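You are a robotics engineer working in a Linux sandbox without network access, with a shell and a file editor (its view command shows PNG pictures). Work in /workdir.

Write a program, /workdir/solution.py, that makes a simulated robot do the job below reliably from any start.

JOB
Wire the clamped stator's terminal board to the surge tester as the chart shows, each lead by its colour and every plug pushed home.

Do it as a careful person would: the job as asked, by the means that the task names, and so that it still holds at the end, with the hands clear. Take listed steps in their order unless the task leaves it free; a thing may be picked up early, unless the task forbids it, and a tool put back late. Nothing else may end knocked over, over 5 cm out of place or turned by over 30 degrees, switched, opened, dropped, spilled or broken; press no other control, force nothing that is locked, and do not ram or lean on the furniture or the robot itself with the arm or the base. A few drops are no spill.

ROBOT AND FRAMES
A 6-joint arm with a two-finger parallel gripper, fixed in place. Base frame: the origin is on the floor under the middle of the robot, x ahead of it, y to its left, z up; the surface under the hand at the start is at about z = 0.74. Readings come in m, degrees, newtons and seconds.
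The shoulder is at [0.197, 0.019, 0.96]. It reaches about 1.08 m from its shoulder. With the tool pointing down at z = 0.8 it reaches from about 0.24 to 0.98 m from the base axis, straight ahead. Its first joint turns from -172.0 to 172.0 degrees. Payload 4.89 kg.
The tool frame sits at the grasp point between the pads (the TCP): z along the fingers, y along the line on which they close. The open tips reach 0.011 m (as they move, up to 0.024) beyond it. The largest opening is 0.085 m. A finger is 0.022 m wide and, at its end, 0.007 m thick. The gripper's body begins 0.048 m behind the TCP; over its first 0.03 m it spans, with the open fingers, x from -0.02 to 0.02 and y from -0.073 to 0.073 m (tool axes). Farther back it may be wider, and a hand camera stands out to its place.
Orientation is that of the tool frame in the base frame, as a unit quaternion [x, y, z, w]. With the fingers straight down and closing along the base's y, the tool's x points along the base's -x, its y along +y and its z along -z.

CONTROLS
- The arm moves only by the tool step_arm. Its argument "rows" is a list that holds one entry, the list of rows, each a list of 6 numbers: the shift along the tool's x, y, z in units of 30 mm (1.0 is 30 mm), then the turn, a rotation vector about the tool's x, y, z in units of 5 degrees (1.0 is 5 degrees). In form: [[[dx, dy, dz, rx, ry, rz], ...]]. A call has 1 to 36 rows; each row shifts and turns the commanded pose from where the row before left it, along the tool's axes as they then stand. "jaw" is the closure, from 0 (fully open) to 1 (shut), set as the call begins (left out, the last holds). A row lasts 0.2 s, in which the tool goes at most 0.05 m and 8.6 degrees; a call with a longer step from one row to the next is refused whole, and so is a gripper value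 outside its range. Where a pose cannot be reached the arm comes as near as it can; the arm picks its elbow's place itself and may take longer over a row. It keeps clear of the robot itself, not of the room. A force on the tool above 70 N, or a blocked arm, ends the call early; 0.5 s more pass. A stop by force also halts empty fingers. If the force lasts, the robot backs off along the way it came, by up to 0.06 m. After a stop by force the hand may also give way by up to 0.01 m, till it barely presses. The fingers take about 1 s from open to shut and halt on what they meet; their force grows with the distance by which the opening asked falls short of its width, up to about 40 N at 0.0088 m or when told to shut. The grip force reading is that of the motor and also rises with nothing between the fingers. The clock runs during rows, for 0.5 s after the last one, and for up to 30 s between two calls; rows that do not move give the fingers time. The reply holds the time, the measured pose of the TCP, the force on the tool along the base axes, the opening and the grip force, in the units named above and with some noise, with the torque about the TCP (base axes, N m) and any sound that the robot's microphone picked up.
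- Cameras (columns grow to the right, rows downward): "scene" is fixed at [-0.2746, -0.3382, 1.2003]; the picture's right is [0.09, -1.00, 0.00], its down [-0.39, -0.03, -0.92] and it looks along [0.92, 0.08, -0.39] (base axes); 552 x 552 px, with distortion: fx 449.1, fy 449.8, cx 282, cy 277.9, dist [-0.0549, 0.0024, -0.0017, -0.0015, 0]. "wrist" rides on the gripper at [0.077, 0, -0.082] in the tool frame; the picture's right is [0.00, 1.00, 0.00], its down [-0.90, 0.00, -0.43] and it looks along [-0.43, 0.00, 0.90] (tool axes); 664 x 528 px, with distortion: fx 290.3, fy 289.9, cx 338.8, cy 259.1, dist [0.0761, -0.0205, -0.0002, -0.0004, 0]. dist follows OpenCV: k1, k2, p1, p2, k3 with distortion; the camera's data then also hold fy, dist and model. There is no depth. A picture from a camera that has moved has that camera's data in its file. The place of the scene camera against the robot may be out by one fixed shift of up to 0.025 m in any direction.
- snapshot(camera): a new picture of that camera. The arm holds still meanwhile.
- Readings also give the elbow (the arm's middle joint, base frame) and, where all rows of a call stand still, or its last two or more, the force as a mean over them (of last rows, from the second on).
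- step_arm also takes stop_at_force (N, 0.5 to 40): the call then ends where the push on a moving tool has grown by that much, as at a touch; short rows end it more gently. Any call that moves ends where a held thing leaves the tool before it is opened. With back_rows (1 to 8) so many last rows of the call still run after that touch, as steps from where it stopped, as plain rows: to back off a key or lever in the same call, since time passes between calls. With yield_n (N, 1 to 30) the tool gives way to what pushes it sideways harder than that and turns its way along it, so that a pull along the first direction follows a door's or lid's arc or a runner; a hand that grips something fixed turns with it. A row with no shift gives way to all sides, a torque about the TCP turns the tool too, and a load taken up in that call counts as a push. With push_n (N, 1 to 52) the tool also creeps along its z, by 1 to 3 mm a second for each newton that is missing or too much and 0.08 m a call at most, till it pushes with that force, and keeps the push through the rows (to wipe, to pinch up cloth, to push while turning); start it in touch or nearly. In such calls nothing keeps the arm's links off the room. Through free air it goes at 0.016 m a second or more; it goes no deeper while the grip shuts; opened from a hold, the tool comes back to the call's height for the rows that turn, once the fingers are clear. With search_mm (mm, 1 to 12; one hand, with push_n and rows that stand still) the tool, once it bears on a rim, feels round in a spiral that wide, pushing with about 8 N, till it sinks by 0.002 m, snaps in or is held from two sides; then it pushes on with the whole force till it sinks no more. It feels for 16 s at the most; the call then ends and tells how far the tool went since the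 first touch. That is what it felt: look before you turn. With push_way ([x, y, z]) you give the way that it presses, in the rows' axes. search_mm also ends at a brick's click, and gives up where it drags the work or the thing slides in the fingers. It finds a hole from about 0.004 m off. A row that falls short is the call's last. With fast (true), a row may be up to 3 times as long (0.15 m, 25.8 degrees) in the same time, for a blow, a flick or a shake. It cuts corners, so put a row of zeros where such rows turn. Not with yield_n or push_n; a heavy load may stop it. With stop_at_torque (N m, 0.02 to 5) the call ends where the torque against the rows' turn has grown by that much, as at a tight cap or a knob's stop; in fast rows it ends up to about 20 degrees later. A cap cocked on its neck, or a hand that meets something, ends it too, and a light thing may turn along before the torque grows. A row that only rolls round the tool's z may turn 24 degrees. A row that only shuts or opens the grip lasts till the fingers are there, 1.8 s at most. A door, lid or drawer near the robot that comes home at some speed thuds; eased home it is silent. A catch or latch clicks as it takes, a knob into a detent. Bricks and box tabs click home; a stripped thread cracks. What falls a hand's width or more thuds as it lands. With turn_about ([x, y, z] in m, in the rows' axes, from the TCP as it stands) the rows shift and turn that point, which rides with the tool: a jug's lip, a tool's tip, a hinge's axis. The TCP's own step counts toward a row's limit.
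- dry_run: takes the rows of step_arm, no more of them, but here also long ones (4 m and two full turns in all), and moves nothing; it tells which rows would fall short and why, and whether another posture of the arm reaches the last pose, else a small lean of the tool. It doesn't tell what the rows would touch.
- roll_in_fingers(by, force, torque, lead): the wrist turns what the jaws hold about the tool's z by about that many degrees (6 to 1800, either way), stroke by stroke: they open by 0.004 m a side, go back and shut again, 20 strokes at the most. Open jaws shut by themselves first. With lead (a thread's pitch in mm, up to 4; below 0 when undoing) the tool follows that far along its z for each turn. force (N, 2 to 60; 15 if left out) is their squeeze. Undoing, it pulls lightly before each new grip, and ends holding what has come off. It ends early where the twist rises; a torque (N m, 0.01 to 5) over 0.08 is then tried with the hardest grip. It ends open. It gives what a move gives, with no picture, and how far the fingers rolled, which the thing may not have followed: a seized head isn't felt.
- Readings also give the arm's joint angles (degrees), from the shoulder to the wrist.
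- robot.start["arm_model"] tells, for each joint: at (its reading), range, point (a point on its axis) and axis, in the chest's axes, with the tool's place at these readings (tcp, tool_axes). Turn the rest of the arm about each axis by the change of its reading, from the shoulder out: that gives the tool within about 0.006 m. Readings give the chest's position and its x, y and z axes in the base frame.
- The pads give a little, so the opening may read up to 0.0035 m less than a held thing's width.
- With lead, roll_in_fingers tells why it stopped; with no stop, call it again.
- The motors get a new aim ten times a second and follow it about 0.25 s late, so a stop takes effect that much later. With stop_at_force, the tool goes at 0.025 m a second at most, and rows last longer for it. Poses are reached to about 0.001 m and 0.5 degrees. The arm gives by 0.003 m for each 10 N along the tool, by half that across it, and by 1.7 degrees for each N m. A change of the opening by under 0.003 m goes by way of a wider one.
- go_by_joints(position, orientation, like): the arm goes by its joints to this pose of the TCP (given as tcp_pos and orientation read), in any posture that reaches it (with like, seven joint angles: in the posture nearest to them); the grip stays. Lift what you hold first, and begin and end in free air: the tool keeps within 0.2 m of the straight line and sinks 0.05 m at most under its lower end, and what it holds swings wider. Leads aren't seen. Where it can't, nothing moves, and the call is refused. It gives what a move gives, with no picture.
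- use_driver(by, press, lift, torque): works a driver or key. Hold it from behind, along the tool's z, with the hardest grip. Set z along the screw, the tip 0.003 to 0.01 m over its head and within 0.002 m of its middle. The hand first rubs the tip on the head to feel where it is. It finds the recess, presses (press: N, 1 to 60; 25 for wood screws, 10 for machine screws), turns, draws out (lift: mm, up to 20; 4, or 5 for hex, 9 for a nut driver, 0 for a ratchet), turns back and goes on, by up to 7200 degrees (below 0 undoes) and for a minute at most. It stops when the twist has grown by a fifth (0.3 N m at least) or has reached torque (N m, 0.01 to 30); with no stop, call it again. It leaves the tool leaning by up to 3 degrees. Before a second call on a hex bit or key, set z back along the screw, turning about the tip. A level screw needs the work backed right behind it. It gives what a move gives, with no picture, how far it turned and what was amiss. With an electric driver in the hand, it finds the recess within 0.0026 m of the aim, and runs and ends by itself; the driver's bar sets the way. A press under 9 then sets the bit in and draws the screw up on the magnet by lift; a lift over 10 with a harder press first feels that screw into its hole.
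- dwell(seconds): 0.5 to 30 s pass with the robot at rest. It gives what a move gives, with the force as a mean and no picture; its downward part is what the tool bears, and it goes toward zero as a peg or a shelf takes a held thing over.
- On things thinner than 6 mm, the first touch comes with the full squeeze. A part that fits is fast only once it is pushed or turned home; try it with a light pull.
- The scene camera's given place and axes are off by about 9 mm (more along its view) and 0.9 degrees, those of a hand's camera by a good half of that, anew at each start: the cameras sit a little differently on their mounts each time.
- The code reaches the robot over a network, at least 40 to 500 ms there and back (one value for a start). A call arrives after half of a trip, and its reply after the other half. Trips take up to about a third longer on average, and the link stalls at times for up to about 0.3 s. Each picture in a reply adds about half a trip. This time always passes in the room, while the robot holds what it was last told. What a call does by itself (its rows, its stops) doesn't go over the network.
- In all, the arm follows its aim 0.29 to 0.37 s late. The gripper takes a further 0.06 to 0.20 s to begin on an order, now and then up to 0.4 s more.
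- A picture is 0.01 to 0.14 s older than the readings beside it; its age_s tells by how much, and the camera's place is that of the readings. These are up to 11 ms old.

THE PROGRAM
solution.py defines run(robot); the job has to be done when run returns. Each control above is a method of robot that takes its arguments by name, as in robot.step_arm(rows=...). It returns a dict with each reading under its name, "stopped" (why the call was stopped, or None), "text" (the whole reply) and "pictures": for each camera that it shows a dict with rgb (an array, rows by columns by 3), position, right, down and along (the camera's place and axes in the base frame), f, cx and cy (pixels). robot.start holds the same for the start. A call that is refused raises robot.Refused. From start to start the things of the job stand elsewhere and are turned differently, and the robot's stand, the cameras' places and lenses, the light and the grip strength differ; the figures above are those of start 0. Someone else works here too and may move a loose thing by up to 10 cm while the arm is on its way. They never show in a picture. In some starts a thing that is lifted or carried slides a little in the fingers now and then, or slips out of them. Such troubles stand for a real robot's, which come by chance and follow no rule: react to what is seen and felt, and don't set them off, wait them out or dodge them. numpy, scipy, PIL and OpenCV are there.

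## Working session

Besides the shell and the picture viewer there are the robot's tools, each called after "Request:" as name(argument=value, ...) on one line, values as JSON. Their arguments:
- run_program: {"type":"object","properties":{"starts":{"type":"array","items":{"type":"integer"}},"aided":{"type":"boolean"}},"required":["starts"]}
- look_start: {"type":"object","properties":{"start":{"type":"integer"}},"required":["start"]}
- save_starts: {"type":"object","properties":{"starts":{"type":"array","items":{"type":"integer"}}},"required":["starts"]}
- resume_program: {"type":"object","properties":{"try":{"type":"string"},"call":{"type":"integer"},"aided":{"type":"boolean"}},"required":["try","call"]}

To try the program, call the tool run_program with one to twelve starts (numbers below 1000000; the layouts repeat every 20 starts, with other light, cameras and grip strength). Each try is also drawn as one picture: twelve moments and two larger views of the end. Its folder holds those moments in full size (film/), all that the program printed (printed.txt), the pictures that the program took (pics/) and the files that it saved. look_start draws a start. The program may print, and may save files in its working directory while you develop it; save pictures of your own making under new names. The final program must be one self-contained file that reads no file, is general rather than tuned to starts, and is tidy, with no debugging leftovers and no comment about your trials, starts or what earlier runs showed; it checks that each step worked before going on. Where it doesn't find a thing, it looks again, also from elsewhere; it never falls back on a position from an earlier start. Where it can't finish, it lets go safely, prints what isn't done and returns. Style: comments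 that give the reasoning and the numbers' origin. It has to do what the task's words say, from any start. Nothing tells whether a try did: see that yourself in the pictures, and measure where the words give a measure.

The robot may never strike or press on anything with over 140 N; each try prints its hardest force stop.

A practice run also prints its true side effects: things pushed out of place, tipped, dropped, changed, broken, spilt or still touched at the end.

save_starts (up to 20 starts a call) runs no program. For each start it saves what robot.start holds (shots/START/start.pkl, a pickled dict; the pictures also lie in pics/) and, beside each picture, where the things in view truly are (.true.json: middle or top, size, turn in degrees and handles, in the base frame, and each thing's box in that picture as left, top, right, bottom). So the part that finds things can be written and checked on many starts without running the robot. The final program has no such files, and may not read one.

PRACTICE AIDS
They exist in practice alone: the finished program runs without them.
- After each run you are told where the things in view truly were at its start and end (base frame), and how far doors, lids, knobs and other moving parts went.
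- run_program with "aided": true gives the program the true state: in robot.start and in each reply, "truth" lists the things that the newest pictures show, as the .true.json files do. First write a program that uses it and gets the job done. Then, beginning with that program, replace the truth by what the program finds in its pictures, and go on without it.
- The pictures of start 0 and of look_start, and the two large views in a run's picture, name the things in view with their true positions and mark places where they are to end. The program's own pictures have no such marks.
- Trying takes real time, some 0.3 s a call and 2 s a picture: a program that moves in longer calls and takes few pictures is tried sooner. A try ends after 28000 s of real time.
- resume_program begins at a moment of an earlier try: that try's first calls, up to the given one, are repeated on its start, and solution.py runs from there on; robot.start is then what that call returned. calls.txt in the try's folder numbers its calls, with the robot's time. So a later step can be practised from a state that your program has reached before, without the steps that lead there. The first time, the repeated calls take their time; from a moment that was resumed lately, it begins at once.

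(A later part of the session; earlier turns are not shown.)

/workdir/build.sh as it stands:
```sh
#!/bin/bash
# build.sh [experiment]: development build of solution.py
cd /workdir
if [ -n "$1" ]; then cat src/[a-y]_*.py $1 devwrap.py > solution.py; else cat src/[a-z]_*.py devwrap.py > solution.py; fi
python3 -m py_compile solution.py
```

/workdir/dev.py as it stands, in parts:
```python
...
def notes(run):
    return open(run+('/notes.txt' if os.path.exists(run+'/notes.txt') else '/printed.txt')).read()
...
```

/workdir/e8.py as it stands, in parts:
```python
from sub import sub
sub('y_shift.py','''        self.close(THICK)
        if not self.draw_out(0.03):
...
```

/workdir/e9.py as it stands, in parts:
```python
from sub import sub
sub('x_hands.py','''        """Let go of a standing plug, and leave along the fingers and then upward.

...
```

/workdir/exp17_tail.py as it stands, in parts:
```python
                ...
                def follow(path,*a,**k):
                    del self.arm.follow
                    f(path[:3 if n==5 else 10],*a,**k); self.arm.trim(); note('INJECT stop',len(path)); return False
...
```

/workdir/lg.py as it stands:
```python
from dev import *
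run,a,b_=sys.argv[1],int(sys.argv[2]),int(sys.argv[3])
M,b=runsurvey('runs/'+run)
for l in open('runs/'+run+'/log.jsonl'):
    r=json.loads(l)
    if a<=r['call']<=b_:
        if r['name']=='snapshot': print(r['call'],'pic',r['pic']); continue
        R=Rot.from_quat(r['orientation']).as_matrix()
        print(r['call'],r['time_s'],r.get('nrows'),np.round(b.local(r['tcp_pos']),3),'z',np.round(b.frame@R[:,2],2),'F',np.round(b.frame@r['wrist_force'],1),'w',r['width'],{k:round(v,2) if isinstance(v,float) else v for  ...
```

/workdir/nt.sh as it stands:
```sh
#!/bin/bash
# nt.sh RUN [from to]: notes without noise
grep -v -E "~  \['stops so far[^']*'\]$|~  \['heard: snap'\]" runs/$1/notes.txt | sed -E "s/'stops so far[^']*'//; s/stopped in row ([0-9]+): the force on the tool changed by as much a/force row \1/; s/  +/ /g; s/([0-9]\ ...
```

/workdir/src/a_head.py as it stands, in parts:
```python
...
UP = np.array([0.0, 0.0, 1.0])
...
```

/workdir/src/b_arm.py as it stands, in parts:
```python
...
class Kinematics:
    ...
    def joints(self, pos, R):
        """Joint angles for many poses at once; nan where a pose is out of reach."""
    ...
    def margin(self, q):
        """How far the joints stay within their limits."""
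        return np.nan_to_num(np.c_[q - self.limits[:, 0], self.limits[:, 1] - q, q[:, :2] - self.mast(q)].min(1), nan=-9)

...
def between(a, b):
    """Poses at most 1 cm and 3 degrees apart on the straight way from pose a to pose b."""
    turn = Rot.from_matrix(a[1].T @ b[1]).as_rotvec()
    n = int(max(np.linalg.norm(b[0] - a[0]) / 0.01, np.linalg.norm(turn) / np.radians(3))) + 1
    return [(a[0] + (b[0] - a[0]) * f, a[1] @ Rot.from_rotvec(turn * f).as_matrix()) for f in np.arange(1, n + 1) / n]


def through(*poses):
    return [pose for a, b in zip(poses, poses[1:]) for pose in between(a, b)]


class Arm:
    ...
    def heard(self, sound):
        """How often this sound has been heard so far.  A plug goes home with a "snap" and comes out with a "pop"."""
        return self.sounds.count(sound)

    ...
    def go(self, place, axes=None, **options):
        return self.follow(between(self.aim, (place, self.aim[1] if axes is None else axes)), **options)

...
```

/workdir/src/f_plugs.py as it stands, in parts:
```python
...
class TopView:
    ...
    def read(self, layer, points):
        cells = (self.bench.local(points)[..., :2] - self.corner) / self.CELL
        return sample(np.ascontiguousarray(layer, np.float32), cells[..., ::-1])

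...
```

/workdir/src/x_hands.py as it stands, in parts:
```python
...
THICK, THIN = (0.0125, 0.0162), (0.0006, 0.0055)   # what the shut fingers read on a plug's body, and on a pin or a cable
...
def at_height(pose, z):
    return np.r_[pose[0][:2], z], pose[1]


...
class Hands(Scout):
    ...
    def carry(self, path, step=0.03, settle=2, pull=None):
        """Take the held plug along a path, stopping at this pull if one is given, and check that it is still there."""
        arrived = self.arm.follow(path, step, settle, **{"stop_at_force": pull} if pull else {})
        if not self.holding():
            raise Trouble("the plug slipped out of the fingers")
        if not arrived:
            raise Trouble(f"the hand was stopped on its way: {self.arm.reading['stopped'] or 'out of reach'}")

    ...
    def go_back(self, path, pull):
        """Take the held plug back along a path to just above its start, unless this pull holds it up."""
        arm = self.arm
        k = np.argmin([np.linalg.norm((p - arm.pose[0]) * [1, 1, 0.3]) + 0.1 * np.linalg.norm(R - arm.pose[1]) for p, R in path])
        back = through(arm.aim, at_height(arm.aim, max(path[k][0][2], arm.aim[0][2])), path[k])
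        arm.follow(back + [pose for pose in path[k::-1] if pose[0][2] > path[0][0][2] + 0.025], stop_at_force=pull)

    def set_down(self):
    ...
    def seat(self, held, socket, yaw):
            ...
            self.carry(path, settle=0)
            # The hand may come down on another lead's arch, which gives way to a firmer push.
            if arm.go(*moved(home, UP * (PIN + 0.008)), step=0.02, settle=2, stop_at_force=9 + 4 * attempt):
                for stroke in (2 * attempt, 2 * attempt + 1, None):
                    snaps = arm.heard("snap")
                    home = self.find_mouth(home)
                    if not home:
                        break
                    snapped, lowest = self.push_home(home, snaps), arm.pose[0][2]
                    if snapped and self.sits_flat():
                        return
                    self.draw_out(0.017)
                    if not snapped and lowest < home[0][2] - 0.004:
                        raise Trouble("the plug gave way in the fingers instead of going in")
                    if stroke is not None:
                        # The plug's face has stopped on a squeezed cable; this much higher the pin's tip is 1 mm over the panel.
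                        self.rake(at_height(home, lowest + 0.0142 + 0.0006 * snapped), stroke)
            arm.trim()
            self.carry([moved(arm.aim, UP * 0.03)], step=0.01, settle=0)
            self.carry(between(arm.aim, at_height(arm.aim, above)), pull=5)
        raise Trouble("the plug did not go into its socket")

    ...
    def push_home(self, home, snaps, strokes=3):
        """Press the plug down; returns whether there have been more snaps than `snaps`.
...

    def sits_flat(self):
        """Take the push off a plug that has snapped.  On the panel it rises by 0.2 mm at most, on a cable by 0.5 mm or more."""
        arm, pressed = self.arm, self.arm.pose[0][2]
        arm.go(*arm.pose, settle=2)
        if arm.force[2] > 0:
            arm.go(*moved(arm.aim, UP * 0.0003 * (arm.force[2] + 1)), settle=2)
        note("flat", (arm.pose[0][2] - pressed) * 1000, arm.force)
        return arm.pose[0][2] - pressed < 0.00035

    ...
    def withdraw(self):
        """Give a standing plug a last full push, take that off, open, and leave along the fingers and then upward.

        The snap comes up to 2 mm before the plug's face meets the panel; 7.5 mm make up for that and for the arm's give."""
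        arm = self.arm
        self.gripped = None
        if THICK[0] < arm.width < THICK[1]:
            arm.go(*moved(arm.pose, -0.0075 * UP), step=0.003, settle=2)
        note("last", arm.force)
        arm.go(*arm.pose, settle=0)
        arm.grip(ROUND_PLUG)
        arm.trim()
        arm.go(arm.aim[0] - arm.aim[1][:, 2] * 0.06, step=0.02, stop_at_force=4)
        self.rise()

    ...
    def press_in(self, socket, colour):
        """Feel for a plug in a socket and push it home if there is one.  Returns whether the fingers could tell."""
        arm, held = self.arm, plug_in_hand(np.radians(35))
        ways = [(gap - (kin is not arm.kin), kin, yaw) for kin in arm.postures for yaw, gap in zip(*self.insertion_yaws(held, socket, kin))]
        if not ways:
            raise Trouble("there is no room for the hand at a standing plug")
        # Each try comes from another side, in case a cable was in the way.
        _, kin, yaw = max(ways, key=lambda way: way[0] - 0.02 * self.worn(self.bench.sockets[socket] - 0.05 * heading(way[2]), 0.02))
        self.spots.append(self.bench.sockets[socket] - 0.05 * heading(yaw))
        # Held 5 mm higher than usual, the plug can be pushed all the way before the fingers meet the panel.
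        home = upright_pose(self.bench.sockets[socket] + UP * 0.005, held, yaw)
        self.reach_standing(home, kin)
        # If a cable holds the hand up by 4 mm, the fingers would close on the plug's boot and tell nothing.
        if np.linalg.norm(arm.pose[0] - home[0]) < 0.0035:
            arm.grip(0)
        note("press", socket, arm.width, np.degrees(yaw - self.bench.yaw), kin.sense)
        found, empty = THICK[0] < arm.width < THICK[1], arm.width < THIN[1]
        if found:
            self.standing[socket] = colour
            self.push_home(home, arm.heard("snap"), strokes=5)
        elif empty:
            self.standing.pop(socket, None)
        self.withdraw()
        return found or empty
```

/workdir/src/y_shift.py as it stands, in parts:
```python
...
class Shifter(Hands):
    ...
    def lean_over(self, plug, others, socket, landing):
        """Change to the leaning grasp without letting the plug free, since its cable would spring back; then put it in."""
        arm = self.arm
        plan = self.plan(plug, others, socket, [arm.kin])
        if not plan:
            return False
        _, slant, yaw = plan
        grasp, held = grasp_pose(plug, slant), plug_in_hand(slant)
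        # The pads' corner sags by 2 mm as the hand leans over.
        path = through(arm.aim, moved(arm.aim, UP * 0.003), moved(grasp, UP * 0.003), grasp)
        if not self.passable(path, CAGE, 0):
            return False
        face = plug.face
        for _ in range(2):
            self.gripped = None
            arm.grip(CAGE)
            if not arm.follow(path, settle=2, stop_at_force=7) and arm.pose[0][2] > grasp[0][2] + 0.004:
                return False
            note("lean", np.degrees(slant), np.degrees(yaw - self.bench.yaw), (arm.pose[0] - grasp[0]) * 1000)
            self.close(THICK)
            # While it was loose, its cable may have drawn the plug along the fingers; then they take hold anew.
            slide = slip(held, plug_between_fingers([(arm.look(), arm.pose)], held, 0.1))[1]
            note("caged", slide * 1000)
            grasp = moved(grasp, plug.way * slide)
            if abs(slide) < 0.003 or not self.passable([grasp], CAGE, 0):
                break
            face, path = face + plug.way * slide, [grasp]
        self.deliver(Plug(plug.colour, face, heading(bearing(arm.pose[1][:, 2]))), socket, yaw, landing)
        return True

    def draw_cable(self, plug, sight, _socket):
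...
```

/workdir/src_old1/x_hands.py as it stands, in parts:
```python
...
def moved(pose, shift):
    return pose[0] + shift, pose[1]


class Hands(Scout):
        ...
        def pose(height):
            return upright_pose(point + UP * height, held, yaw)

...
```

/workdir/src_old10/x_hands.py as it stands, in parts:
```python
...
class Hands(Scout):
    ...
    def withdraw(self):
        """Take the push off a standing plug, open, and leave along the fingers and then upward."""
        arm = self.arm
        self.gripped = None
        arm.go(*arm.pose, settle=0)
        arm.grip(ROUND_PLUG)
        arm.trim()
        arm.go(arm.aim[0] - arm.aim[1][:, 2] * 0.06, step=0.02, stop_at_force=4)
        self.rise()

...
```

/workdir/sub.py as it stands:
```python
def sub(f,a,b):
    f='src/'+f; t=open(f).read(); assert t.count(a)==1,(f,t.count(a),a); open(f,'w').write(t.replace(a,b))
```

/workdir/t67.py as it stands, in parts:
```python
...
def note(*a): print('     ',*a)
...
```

View /workdir/v/a.png

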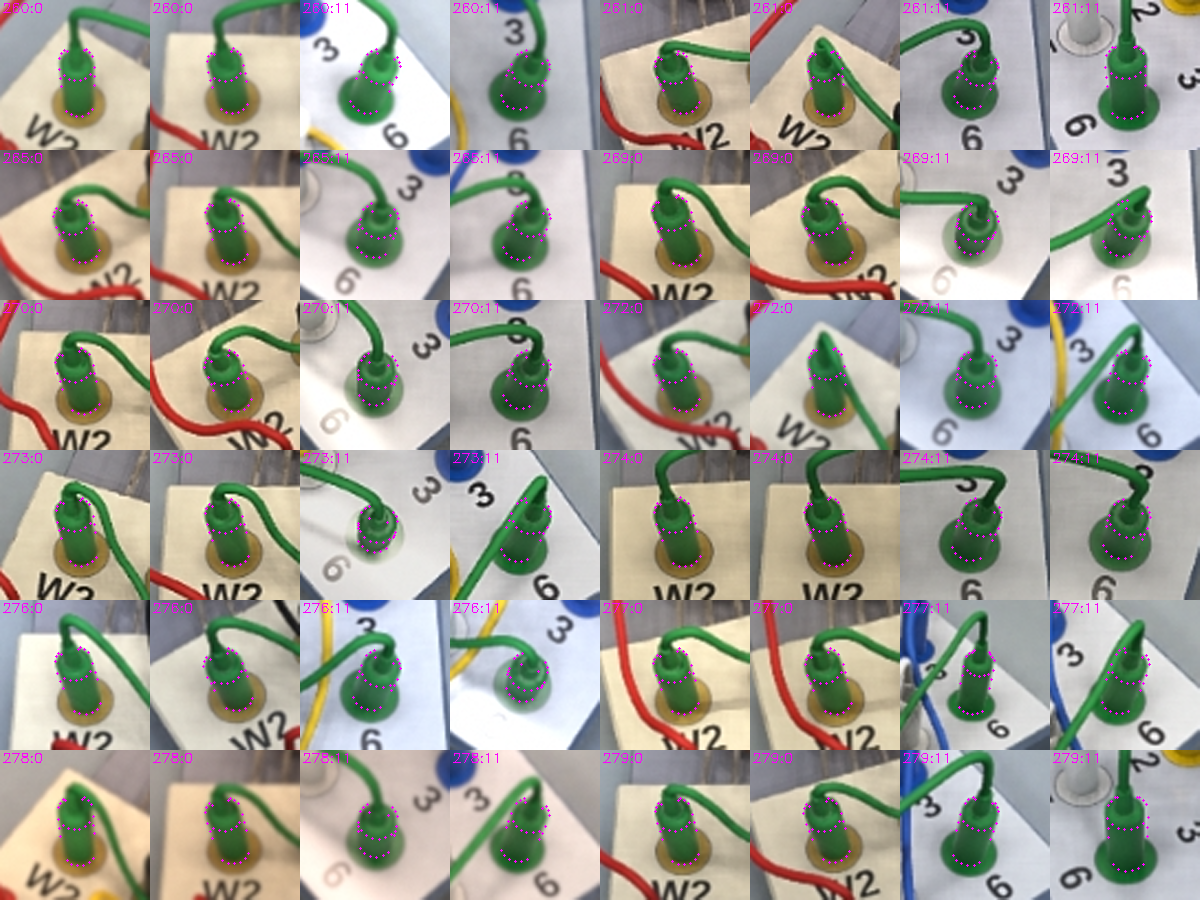

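```bash
cd /workdir && ./nt.sh 033_start277 293 320 | cut -c1-200; python3 lg.py 033_start277 300 316 | cut -c1-200; grep '"call": 311' runs/033_start277/log.jsonl | python3 -c "
import json,sys
r=json.loads(sys.stdin.read()); print(r['extra'], r['joint angles'])"; cat pk.py; cat pm.py | head -30
```

```text
[293 p60 t902.4] caged -0.0
[293 p60 t902.4] lift False False
[297 p62 t930.1] held [0.003 0. 0.037] [ 0.503 -0. 0.864] -1.718 -0.9 0.0
[299 p62 t936.9] ~ force row 9 []
[304 p64 t945.4] held [0.003 0. 0.037] [ 0.503 -0. 0.864] -1.718 1.0 -0.3
[307 p64 t952.8] ~ force row 3 []
[307 p64 t952.8] in [ 0. -0. 0.] [ 0.128 -0.237 25.435] [-0.7 -0.2 0.6]
[308 p64 t954.1] ~ force row 3 []
[308 p64 t954.1] in [-1.410 -0.509 0. ] [-0.171 0.562 25.635] [0.4 0.7 0.8]
[309 p64 t955.5] ~ force row 3 []
[309 p64 t955.5] in [-1.881 -0.679 0. ] [-0.271 0.462 25.635] [0.1 0.1 1.6]
[311 p64 t960.3] ~ ['out of reach, approached as far as the arm can: row 2 (row 2: joint 4 ']
[312 p64 t961.4] ~ ['out of reach, approached as far as the arm can: row 1 (row 1: joint 4 ']
[312 p64 t961.4] trouble the hand was stopped on its way: out of reach
[314 p64 t967.7] ~ force row 2 []
[319 p65 t985.4] seen bla 1.00 3.9, ['bla']
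300 938.8 5 [-0.035 -0.036  0.13 ] z [ 0.33 -0.39 -0.86] F [ 0.6 -0.1  0.1] w 0.0144 {}  
301 943.5 6 [-0.035 -0.034  0.214] z [ 0.33 -0.39 -0.86] F [-0.4 -0.1 -0.2] w 0.0144 {'stop_at_force': 5}  
302 pic 63
303 945.4 3 [-0.055 -0.036  0.2  ] z [ 0.33 -0.39 -0.86] F [-0.2 -0.1  0.3] w 0.0144 {}  
304 pic 64
305 947.7 4 [-0.031 -0.033  0.161] z [ 0.17 -0.48 -0.86] F [-0.   0.2 -0.6] w 0.0144 {}  
306 951.4 7 [-0.031 -0.034  0.1  ] z [ 0.17 -0.48 -0.86] F [0.5 0.2 3.4] w 0.0144 {'stop_at_force': 13}  
307 952.8 10 [-0.031 -0.034  0.1  ] z [ 0.17 -0.48 -0.86] F [ 0.2 -0.7  0.6] w 0.0144 {'stop_at_force': 6} stopped in row 3: the force on the tool  
308 954.1 11 [-0.032 -0.034  0.1  ] z [ 0.17 -0.48 -0.86] F [-0.7  0.4  0.8] w 0.0144 {'stop_at_force': 6} stopped in row 3: the force on the tool  
309 955.5 11 [-0.032 -0.034  0.1  ] z [ 0.17 -0.48 -0.86] F [-0.1  0.1  1.6] w 0.0144 {'stop_at_force': 6} stopped in row 3: the force on the tool  
310 957.4 5 [-0.032 -0.034  0.13 ] z [ 0.17 -0.48 -0.86] F [ 0.7  0.6 -0.3] w 0.0144 {}  
311 960.3 6 [-0.03  -0.032  0.179] z [ 0.17 -0.48 -0.86] F [ 0.2 -0.5 -0.2] w 0.0144 {'stop_at_force': 5}  
312 961.4 33 [-0.031 -0.032  0.184] z [ 0.18 -0.47 -0.86] F [-0.6 -0.2  0.1] w 0.0144 {'stop_at_force': 12}  
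313 966.5 21 [-0.032 -0.035  0.101] z [ 0.18 -0.47 -0.86] F [ 0.6 -1.1  0. ] w 0.0144 {'stop_at_force': 3}  
314 967.7 20 [-0.032 -0.035  0.101] z [ 0.18 -0.47 -0.86] F [-0.1  0.5  0. ] w 0.0144 {'stop_at_force': 3} stopped in row 2: the force on the tool  
315 969.0 1 [-0.032 -0.035  0.101] z [ 0.18 -0.47 -0.86] F [ 0.5 -0.7  1. ] w 0.0245 {'jaw': 0.72}  
316 972.0 4 [-0.049 -0.046  0.15 ] z [ 0.18 -0.47 -0.86] F [-0.3 -0.1  1.1] w 0.0245 {'stop_at_force': 5}  
['out of reach, approached as far as the arm can: row 2 (row 2: joint 4 at its end (1 is at the shoulder); short by 0.007 m and 0.0 degrees)'] [-61.4, 35.6, 0.0, 82.9, -66.7, -120.0, -79.7]
from bare import *
# pk.py RUN cols scale n[:x0,y0,x1,y1] ...
run='runs/'+sys.argv[1]; cols=int(sys.argv[2]); sc=float(sys.argv[3]); ims=[]
for a in sys.argv[4:]:
    n,*box=a.split(':'); im=cv2.imread(f'{run}/pics/{int(n):03d}_wrist.png')
    if box:
        x0,y0,x1,y1=map(int,box[0].split(',')); im=cv2.resize(im[y0:y1,x0:x1],(664,528),interpolation=cv2.INTER_CUBIC)
    cv2.putText(im,n,(5,30),0,1,(255,0,255),2); ims.append(im)
mont(ims,'v/a.png',cols,sc)
import sys
from dev import *
# pm.py run cols scale crop(x0,y0,x1,y1 or -) picnumbers...
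run='runs/'+sys.argv[1]; P=runpics(run); ims=[]
for k in sys.argv[5:]:
    im=cv2.imread(P[int(k)-1][0]+'.png')
    if sys.argv[4]!='-':
        x0,y0,x1,y1=map(int,sys.argv[4].split(',')); im=im[y0:y1,x0:x1].copy()
    cv2.putText(im,k,(3,16),0,0.6,(255,0,255),2); ims.append(im)
mont(ims,'v/a.png',int(sys.argv[2]),float(sys.argv[3]))
```

```bash
cd /workdir && python3 pm.py 033_start277 3 0.75 - 62 65 66 70 71 72 73 81 82; python3 lg.py 033_start277 409 414 | cut -c1-170;  python3 lg.py 033_start277 436 439 | cut -c1-170; python3 lg.py 033_start277 471 473 | cut -c1-170; python3 lg.py 033_start277 505 507 | cut -c1-170; python3 lg.py 033_start277 539 541 | cut -c1-170
```

```text
409 1233.3 19 [-0.069 -0.022  0.184] z [ 0.46 -0.27 -0.85] F [-0.2  0.5  0. ] w 0.0235 {'jaw': 0.72}  
410 1236.5 4 [-0.07  -0.021  0.135] z [ 0.46 -0.26 -0.85] F [-0.4 -0.6 -0.2] w 0.0235 {'stop_at_force': 5, 'jaw': 0.72}  
411 1240.1 6 [-0.046 -0.039  0.085] z [ 0.46 -0.26 -0.85] F [-0.5 -0.4 -0.6] w 0.0235 {'stop_at_force': 7}  
412 1241.8 7 [-0.042 -0.04   0.08 ] z [ 0.46 -0.27 -0.85] F [-0.2 -0.4  2. ] w 0.024 {'stop_at_force': 7} stopped in row 5: the force on the tool  
413 1244.7 4 [-0.042 -0.041  0.129] z [ 0.46 -0.26 -0.85] F [-0.9 -0.  -0.5] w 0.0238 {'stop_at_force': 5}  
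414 1249.5 5 [-0.042 -0.043  0.22 ] z [ 0.46 -0.26 -0.85] F [-0.9  0.2 -0.7] w 0.0238 {'stop_at_force': 4}  
436 1311.3 4 [-0.074 -0.033  0.134] z [ 0.5  -0.18 -0.85] F [-0.   0.1 -0.1] w 0.0245 {'stop_at_force': 5, 'jaw': 0.72}  
437 1315.0 6 [-0.047 -0.041  0.086] z [ 0.5  -0.18 -0.85] F [-0.6 -0.   0.9] w 0.0245 {'stop_at_force': 7}  
438 1316.5 7 [-0.044 -0.042  0.084] z [ 0.5  -0.17 -0.85] F [-0.1 -0.   3.6] w 0.0245 {'stop_at_force': 7} stopped in row 4: the force on the tool  
439 1319.4 4 [-0.044 -0.042  0.133] z [ 0.5  -0.18 -0.85] F [ 0.  -0.3 -0.3] w 0.0245 {'stop_at_force': 5}  
471 1416.4 7 [-0.042 -0.035  0.084] z [ 0.4  -0.34 -0.85] F [-0.4  0.1 -0.1] w 0.0239 {'stop_at_force': 7}  
472 1417.9 6 [-0.04  -0.038  0.08 ] z [ 0.4  -0.34 -0.85] F [-0.5  0.9  1.9] w 0.0247 {'stop_at_force': 7} stopped in row 4: the force on the tool  
473 1420.8 4 [-0.042 -0.037  0.129] z [ 0.41 -0.34 -0.85] F [-0.4 -0.2 -0.6] w 0.0247 {'stop_at_force': 5}  
505 1522.1 6 [-0.047 -0.044  0.087] z [ 0.52 -0.09 -0.85] F [-0.7  0.1  0.7] w 0.0238 {'stop_at_force': 7}  
506 1523.8 7 [-0.044 -0.045  0.081] z [ 0.52 -0.09 -0.85] F [-1.5  0.6  3. ] w 0.0241 {'stop_at_force': 7} stopped in row 5: the force on the tool  
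507 1526.6 4 [-0.045 -0.046  0.129] z [ 0.52 -0.09 -0.85] F [-0.4  0.4 -1. ] w 0.0242 {'stop_at_force': 5}  
539 1625.9 6 [-0.048 -0.05   0.088] z [ 0.53  0.   -0.85] F [-1.  -1.5  1.1] w 0.0244 {'stop_at_force': 7}  
540 1627.8 7 [-0.045 -0.049  0.079] z [ 0.53  0.   -0.85] F [-2.4 -0.7  2.1] w 0.024 {'stop_at_force': 7} stopped in row 6: the force on the tool  
541 1629.7 1 [-0.045 -0.049  0.079] z [ 0.53  0.   -0.85] F [-0.9 -0.5 -0.2] w 0.0149 {'jaw': 1.0}  
```

View /workdir/v/a.png

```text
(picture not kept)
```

```bash
cd /workdir && cp -r src src_old11 && cat > e10.py <<'EOF'
from sub import sub
sub('x_hands.py','''        """Give a standing plug a last full push, take that off, open, and leave along the fingers and then upward.

        The snap comes up to 2 mm before the plug's face meets the panel; 7.5 mm make up for that and for the arm's give."""
        arm = self.arm
        self.gripped = None
        if THICK[0] < arm.width < THICK[1]:
            arm.go(*moved(arm.pose, -0.0075 * UP), step=0.003, settle=2)
        note("last", arm.force)
        arm.go(*arm.pose, settle=0)
''','''        """Take the push off a standing plug, open, and leave along the fingers and then upward."""
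        arm = self.arm
        self.gripped = None
        arm.go(*arm.pose, settle=0)
        note("off", arm.force)
''')
sub('x_hands.py','''                    snapped, lowest = self.push_home(home, snaps), arm.pose[0][2]
                    if snapped and self.sits_flat():
                        return
''','''                    snapped, lowest, pushed = self.push_home(home, snaps), arm.pose[0][2], arm.aim
                    if snapped and self.sits_flat():
                        self.bottom_out(pushed)
                        return
''')
sub('x_hands.py','''    def sits_flat(self):
''','''    def bottom_out(self, pushed):
        """Push on beyond the aim at which the plug snapped, since it does so up to 2 mm before its face meets the panel."""
        note("before", self.arm.pose[0][2] * 1000)
        self.arm.go(*moved(pushed, -0.0025 * UP), step=0.003, settle=2)
        note("last", self.arm.pose[0][2] * 1000, self.arm.force)

    def sits_flat(self):
''')
sub('x_hands.py','''            self.push_home(home, arm.heard("snap"), strokes=5)
''','''            if self.push_home(home, arm.heard("snap"), strokes=5):
                self.bottom_out(arm.aim)
''')
sub('x_hands.py','''            self.carry(between(arm.aim, at_height(arm.aim, above)), pull=5)
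''','''            self.carry(self.straight_up(above), pull=5)
''')
sub('x_hands.py','''        back = through(arm.aim, at_height(arm.aim, max(path[k][0][2], arm.aim[0][2])), path[k])
        arm.follow(back + [pose for pose in path[k::-1] if pose[0][2] > path[0][0][2] + 0.025], stop_at_force=pull)
''','''        up = self.straight_up(path[k][0][2])
        back = [pose for pose in path[k::-1] if pose[0][2] > path[0][0][2] + 0.025]
        arm.follow(up + between(up[-1], path[k]) + back, stop_at_force=pull)

    def straight_up(self, z):
        """Poses that lift the hand towards height z, as far as the joints' end stops allow."""
        arm = self.arm
        path = between(arm.aim, at_height(arm.aim, max(z, arm.aim[0][2])))
        return [arm.aim] + [pose for pose in path if arm.kin.margin(arm.kin.joints(*pose))[0] > 0.01]
''')
EOF
python3 e10.py && ./build.sh; for s in 261 260 269 278; do echo == $s; grep -B7 -A1 trouble runs/033_start$s/notes.txt | grep -v seen | cut -c1-190; done
```

```text
== 261
[112 p26 t327.0] == white 2 connect 2 0
[112 p26 t327.0] == white 2 connect 2 0
[112 p26 t327.0] == white 2 move_plug 2 0
[112 p26 t327.0] move [0.1904 0.3701 0.0073] [0.03   0.36   0.0075] -0.628 -0.016 1 0 0.5236 0.26 True
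[117 p27 t347.8] near 0.697 [-0.4036  0.5534  0.2991] -0.0021
[120 p27 t354.6] grip 0.0148 [-0.04 -0.02  0.09]
[121 p27 t358.1]   ~ stopped in row 4: the held thing left the tool; the commande []
[121 p27 t358.1] trouble the plug slipped out of the fingers
--
[137 p30 t397.9] grip 0.0154 [0.33 0.79 2.66]
[138 p31 t397.9] caged -5.7
[140 p31 t401.7] lean 35.0 70.0 [ 0.4617  0.8137 -0.4862]
[141 p31 t403.2] grip 0.0136 [ 0.08 -0.04  0.49]
[142 p32 t403.2] caged -5.6
[142 p32 t403.2] lift False False
[146 p34 t430.1] held [0.0035 0.     0.0329] [0.5722 0.     0.8201] -12.6051 -13.3 0.1
[147 p34 t453.0] trouble the plug has slid in the fingers
--
[317 p65 t973.7] == green 0 connect 1 0
[317 p65 t973.7] plan 1 45.0 -70.0 [ 0.0149 -0.2957  0.0075]
[322 p66 t995.4] near 1.0 [-0.0049  0.1554  0.2884] 0.0052
[325 p66 t1002.3] grip 0.0149 [-0.07 -0.02 -0.22]
[325 p66 t1002.3] lift False False
[326 p66 t1004.5]   ~ stopped in row 2: the held thing left the tool; the commande []
[326 p66 t1004.5] trouble the plug slipped out of the fingers
[334 p68 t1025.7] == green 0 connect 1 1
[334 p68 t1025.7] plan 1 45.0 -70.0 [ 0.0152 -0.2973  0.0076]
[338 p69 t1042.5] near 0.9697 [-0.0234  0.6964  0.4215] 0.0138
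[341 p69 t1049.4] grip 0.015 [-0.05  0.02 -0.05]
[341 p69 t1049.4] lift False False
[345 p71 t1081.1] held [0.0096 0.     0.036 ] [0.7053 0.     0.7089] 16.6158 -0.7 0.0
[346 p71 t1109.5] trouble the plug has slid in the fingers
--
[366 p74 t1167.0] grip 0.0149 [-0.02 -0.21  0.09]
[367 p75 t1167.0] caged -4.6
[369 p75 t1170.4] lean 30.0 10.0 [ 0.2036 -1.1802  0.064 ]
[370 p75 t1171.9] grip 0.0146 [ 0.07  0.1  -0.04]
[371 p76 t1171.9] caged -2.3
[371 p76 t1171.9] lift False False
[375 p78 t1203.5] held [0.0041 0.     0.037 ] [ 0.4975 -0.      0.8675] -19.4806 -2.1 0.0
[376 p78 t1231.2] trouble the plug has slid in the fingers
== 260
[173 p34 t511.2] grip 0.0152 [ 0.68 -0.36  3.93]
[174 p35 t511.2] caged -12.5
[176 p35 t515.0] lean 30.0 10.0 [ 0.8813  0.2267 -1.4069]
[177 p35 t516.7] grip 0.0147 [ 0.   -0.42  2.97]
[178 p36 t516.7] caged -13.5
[178 p36 t516.7] lift False False
[182 p38 t526.0] held [-0.0013  0.      0.0249] [ 0.5066 -0.      0.8622] -4.0107 -13.0 0.4
[183 p38 t550.6] trouble the plug has slid in the fingers
--
[250 p51 t749.9] home [ 0.2     0.2    -0.3301] [ 0.55 -0.4  13.08] 1
[252 p51 t752.7] flat 0.1 [-2.94 -0.56 -1.77]
[253 p51 t754.8] last [-3.35 -1.63 18.5 ]
[259 p52 t770.9] == black 1 connect 1 0
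[259 p52 t770.9] plan -1 30.0 -10.0 [ 0.091  -0.3288  0.0073]
[262 p53 t780.4] near 1.0 [-0.11   -0.3863  0.1526] 0.011
[262 p53 t780.4] trouble there is no room for the hand at the plug
== 269
[45 p14 t151.8] == blue 8 connect 1 0
[45 p14 t151.8] plan -1 45.0 50.0 [0.1184 0.2545 0.0075]
[48 p15 t161.2] near 1.0 [-0.2727  0.6154  0.4277] 0.0162
[51 p15 t169.0] grip 0.015 [-0.1   0.04 -0.04]
[51 p15 t169.0] lift False False
[56 p17 t205.4] held [ 0.0094 -0.      0.0359] [ 0.7064 -0.      0.7078] 4.5837 0.4 -0.3
[57 p17 t237.2] trouble the plug has slid in the fingers
--
[230 p49 t832.5] grip 0.0145 [-0.22  0.32  0.4 ]
[231 p50 t832.5] caged -9.6
[233 p50 t837.0] lean 35.0 -10.0 [-0.0324  0.001  -0.6728]
[234 p50 t838.7] grip 0.0147 [ 0.07  0.23 -0.05]
[235 p51 t838.7] caged -15.5
[235 p51 t838.7] lift False False
[240 p53 t868.4] held [-0.0022  0.      0.0241] [ 0.5711 -0.      0.8209] -11.4592 -2.8 -1.2
[241 p53 t892.8] trouble the plug has slid in the fingers
[242 p53 t895.5]   ~ stopped in row 8: the force on the tool changed by as much a []
== 278
[42 p12 t103.5] == white 2 connect 2 0
[42 p12 t103.5] plan -1 30.0 50.0 [0.0821 0.4287 0.0072]
[46 p13 t122.5] near 1.0 [-1.0204 -0.5232  0.3623] -0.0028
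[49 p13 t128.9] grip 0.0149 [-0.07  0.06  0.1 ]
[49 p13 t128.9] lift False False
[50 p13 t132.0]   ~ stopped in row 13: the held thing left the tool; the command ['heard: thud']
[50 p13 t132.0] trouble the plug slipped out of the fingers
--
[213 p43 t600.3] == yellow 4 move_plug 1 0
[213 p43 t600.3] move [ 0.0596 -0.2187  0.0074] [-0.06    0.21    0.0075] 4.4765 -0.016 1 0 -0.2618 0 True
[219 p44 t631.3] near 0.697 [-0.1789  3.08   -0.7749] -0.1012
[222 p44 t637.8] grip 0.0148 [-0.3   0.07 -0.08]
[225 p44 t669.3]   ~ stopped in row 5: the force on the tool changed by as much a []
[227 p44 t674.7] lean 30.0 -10.0 [-0.4156  0.8262 -0.078 ]
[228 p44 t676.2] grip 0.0072 [-0.14  0.    0.6 ]
[228 p44 t676.2] trouble the fingers closed to 7.2 mm, not on what they were meant for alone
```

```bash
cd /workdir && python3 - <<'EOF'
import glob
for f in sorted(glob.glob('runs/0[23]*/notes.txt')):
    L=open(f).read().split('\n')
    for i,l in enumerate(L):
        if '] caged' in l and 'lift' in L[i+1] and abs(float(l.split()[4]))>=3:
            out=next((x for x in L[i:] if 'trouble' in x or '] flat' in x),'?')
            held=next((x for x in L[i:i+6] if '] held' in x),'?')
            print(f[5:17],l.split()[4],held.split(']')[-1],out[:80])
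EOF
```

```text
032_start239 10.8  -2.2918 -1.7 2.9 [174 p37 t490.1] flat 0.2 [-0.85  0.58 -2.9 ]
032_start239 4.5  -1.1459 -0.4 0.0 [273 p59 t757.8] flat 0.0 [ 0.21 -0.17 -2.15]
033_start260 -13.5  -4.0107 -13.0 0.4 [183 p38 t550.6] trouble the plug has slid in the fingers
033_start261 -5.6  -12.6051 -13.3 0.1 [147 p34 t453.0] trouble the plug has slid in the fingers
033_start261 3.4  -1.1459 -1.1 0.2 [288 p60 t869.6] flat 0.0 [ 0.67 -2.66 -1.88]
033_start269 -15.5  -11.4592 -2.8 -1.2 [241 p53 t892.8] trouble the plug has slid in the fingers
033_start269 -4.2  2.2918 0.0 -0.4 [275 p60 t1024.8] flat 0.0 [ 2.37 -4.93 -1.39]
033_start273 7.7  -2.8648 -0.0 1.9 [254 p48 t729.5] flat 0.1 [ 0.5  -0.25 -0.04]
033_start279 3.8  -1.7189 -0.4 -1.0 [256 p52 t734.5] flat 0.0 [-0.18 -0.26  0.11]
```

```bash
cd /workdir && cat > e11.py <<'EOF'
from sub import sub
sub('y_shift.py','''            face, path = face + plug.way * slide, [grasp]
''','''            face, path = face + plug.way * slide, [grasp]
        if slide < -0.005:   # this deep in the hand, it would not go home before the finger tips met the panel
            return False
''')
EOF
python3 e11.py && ./build.sh
```

```text
(no output)
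```

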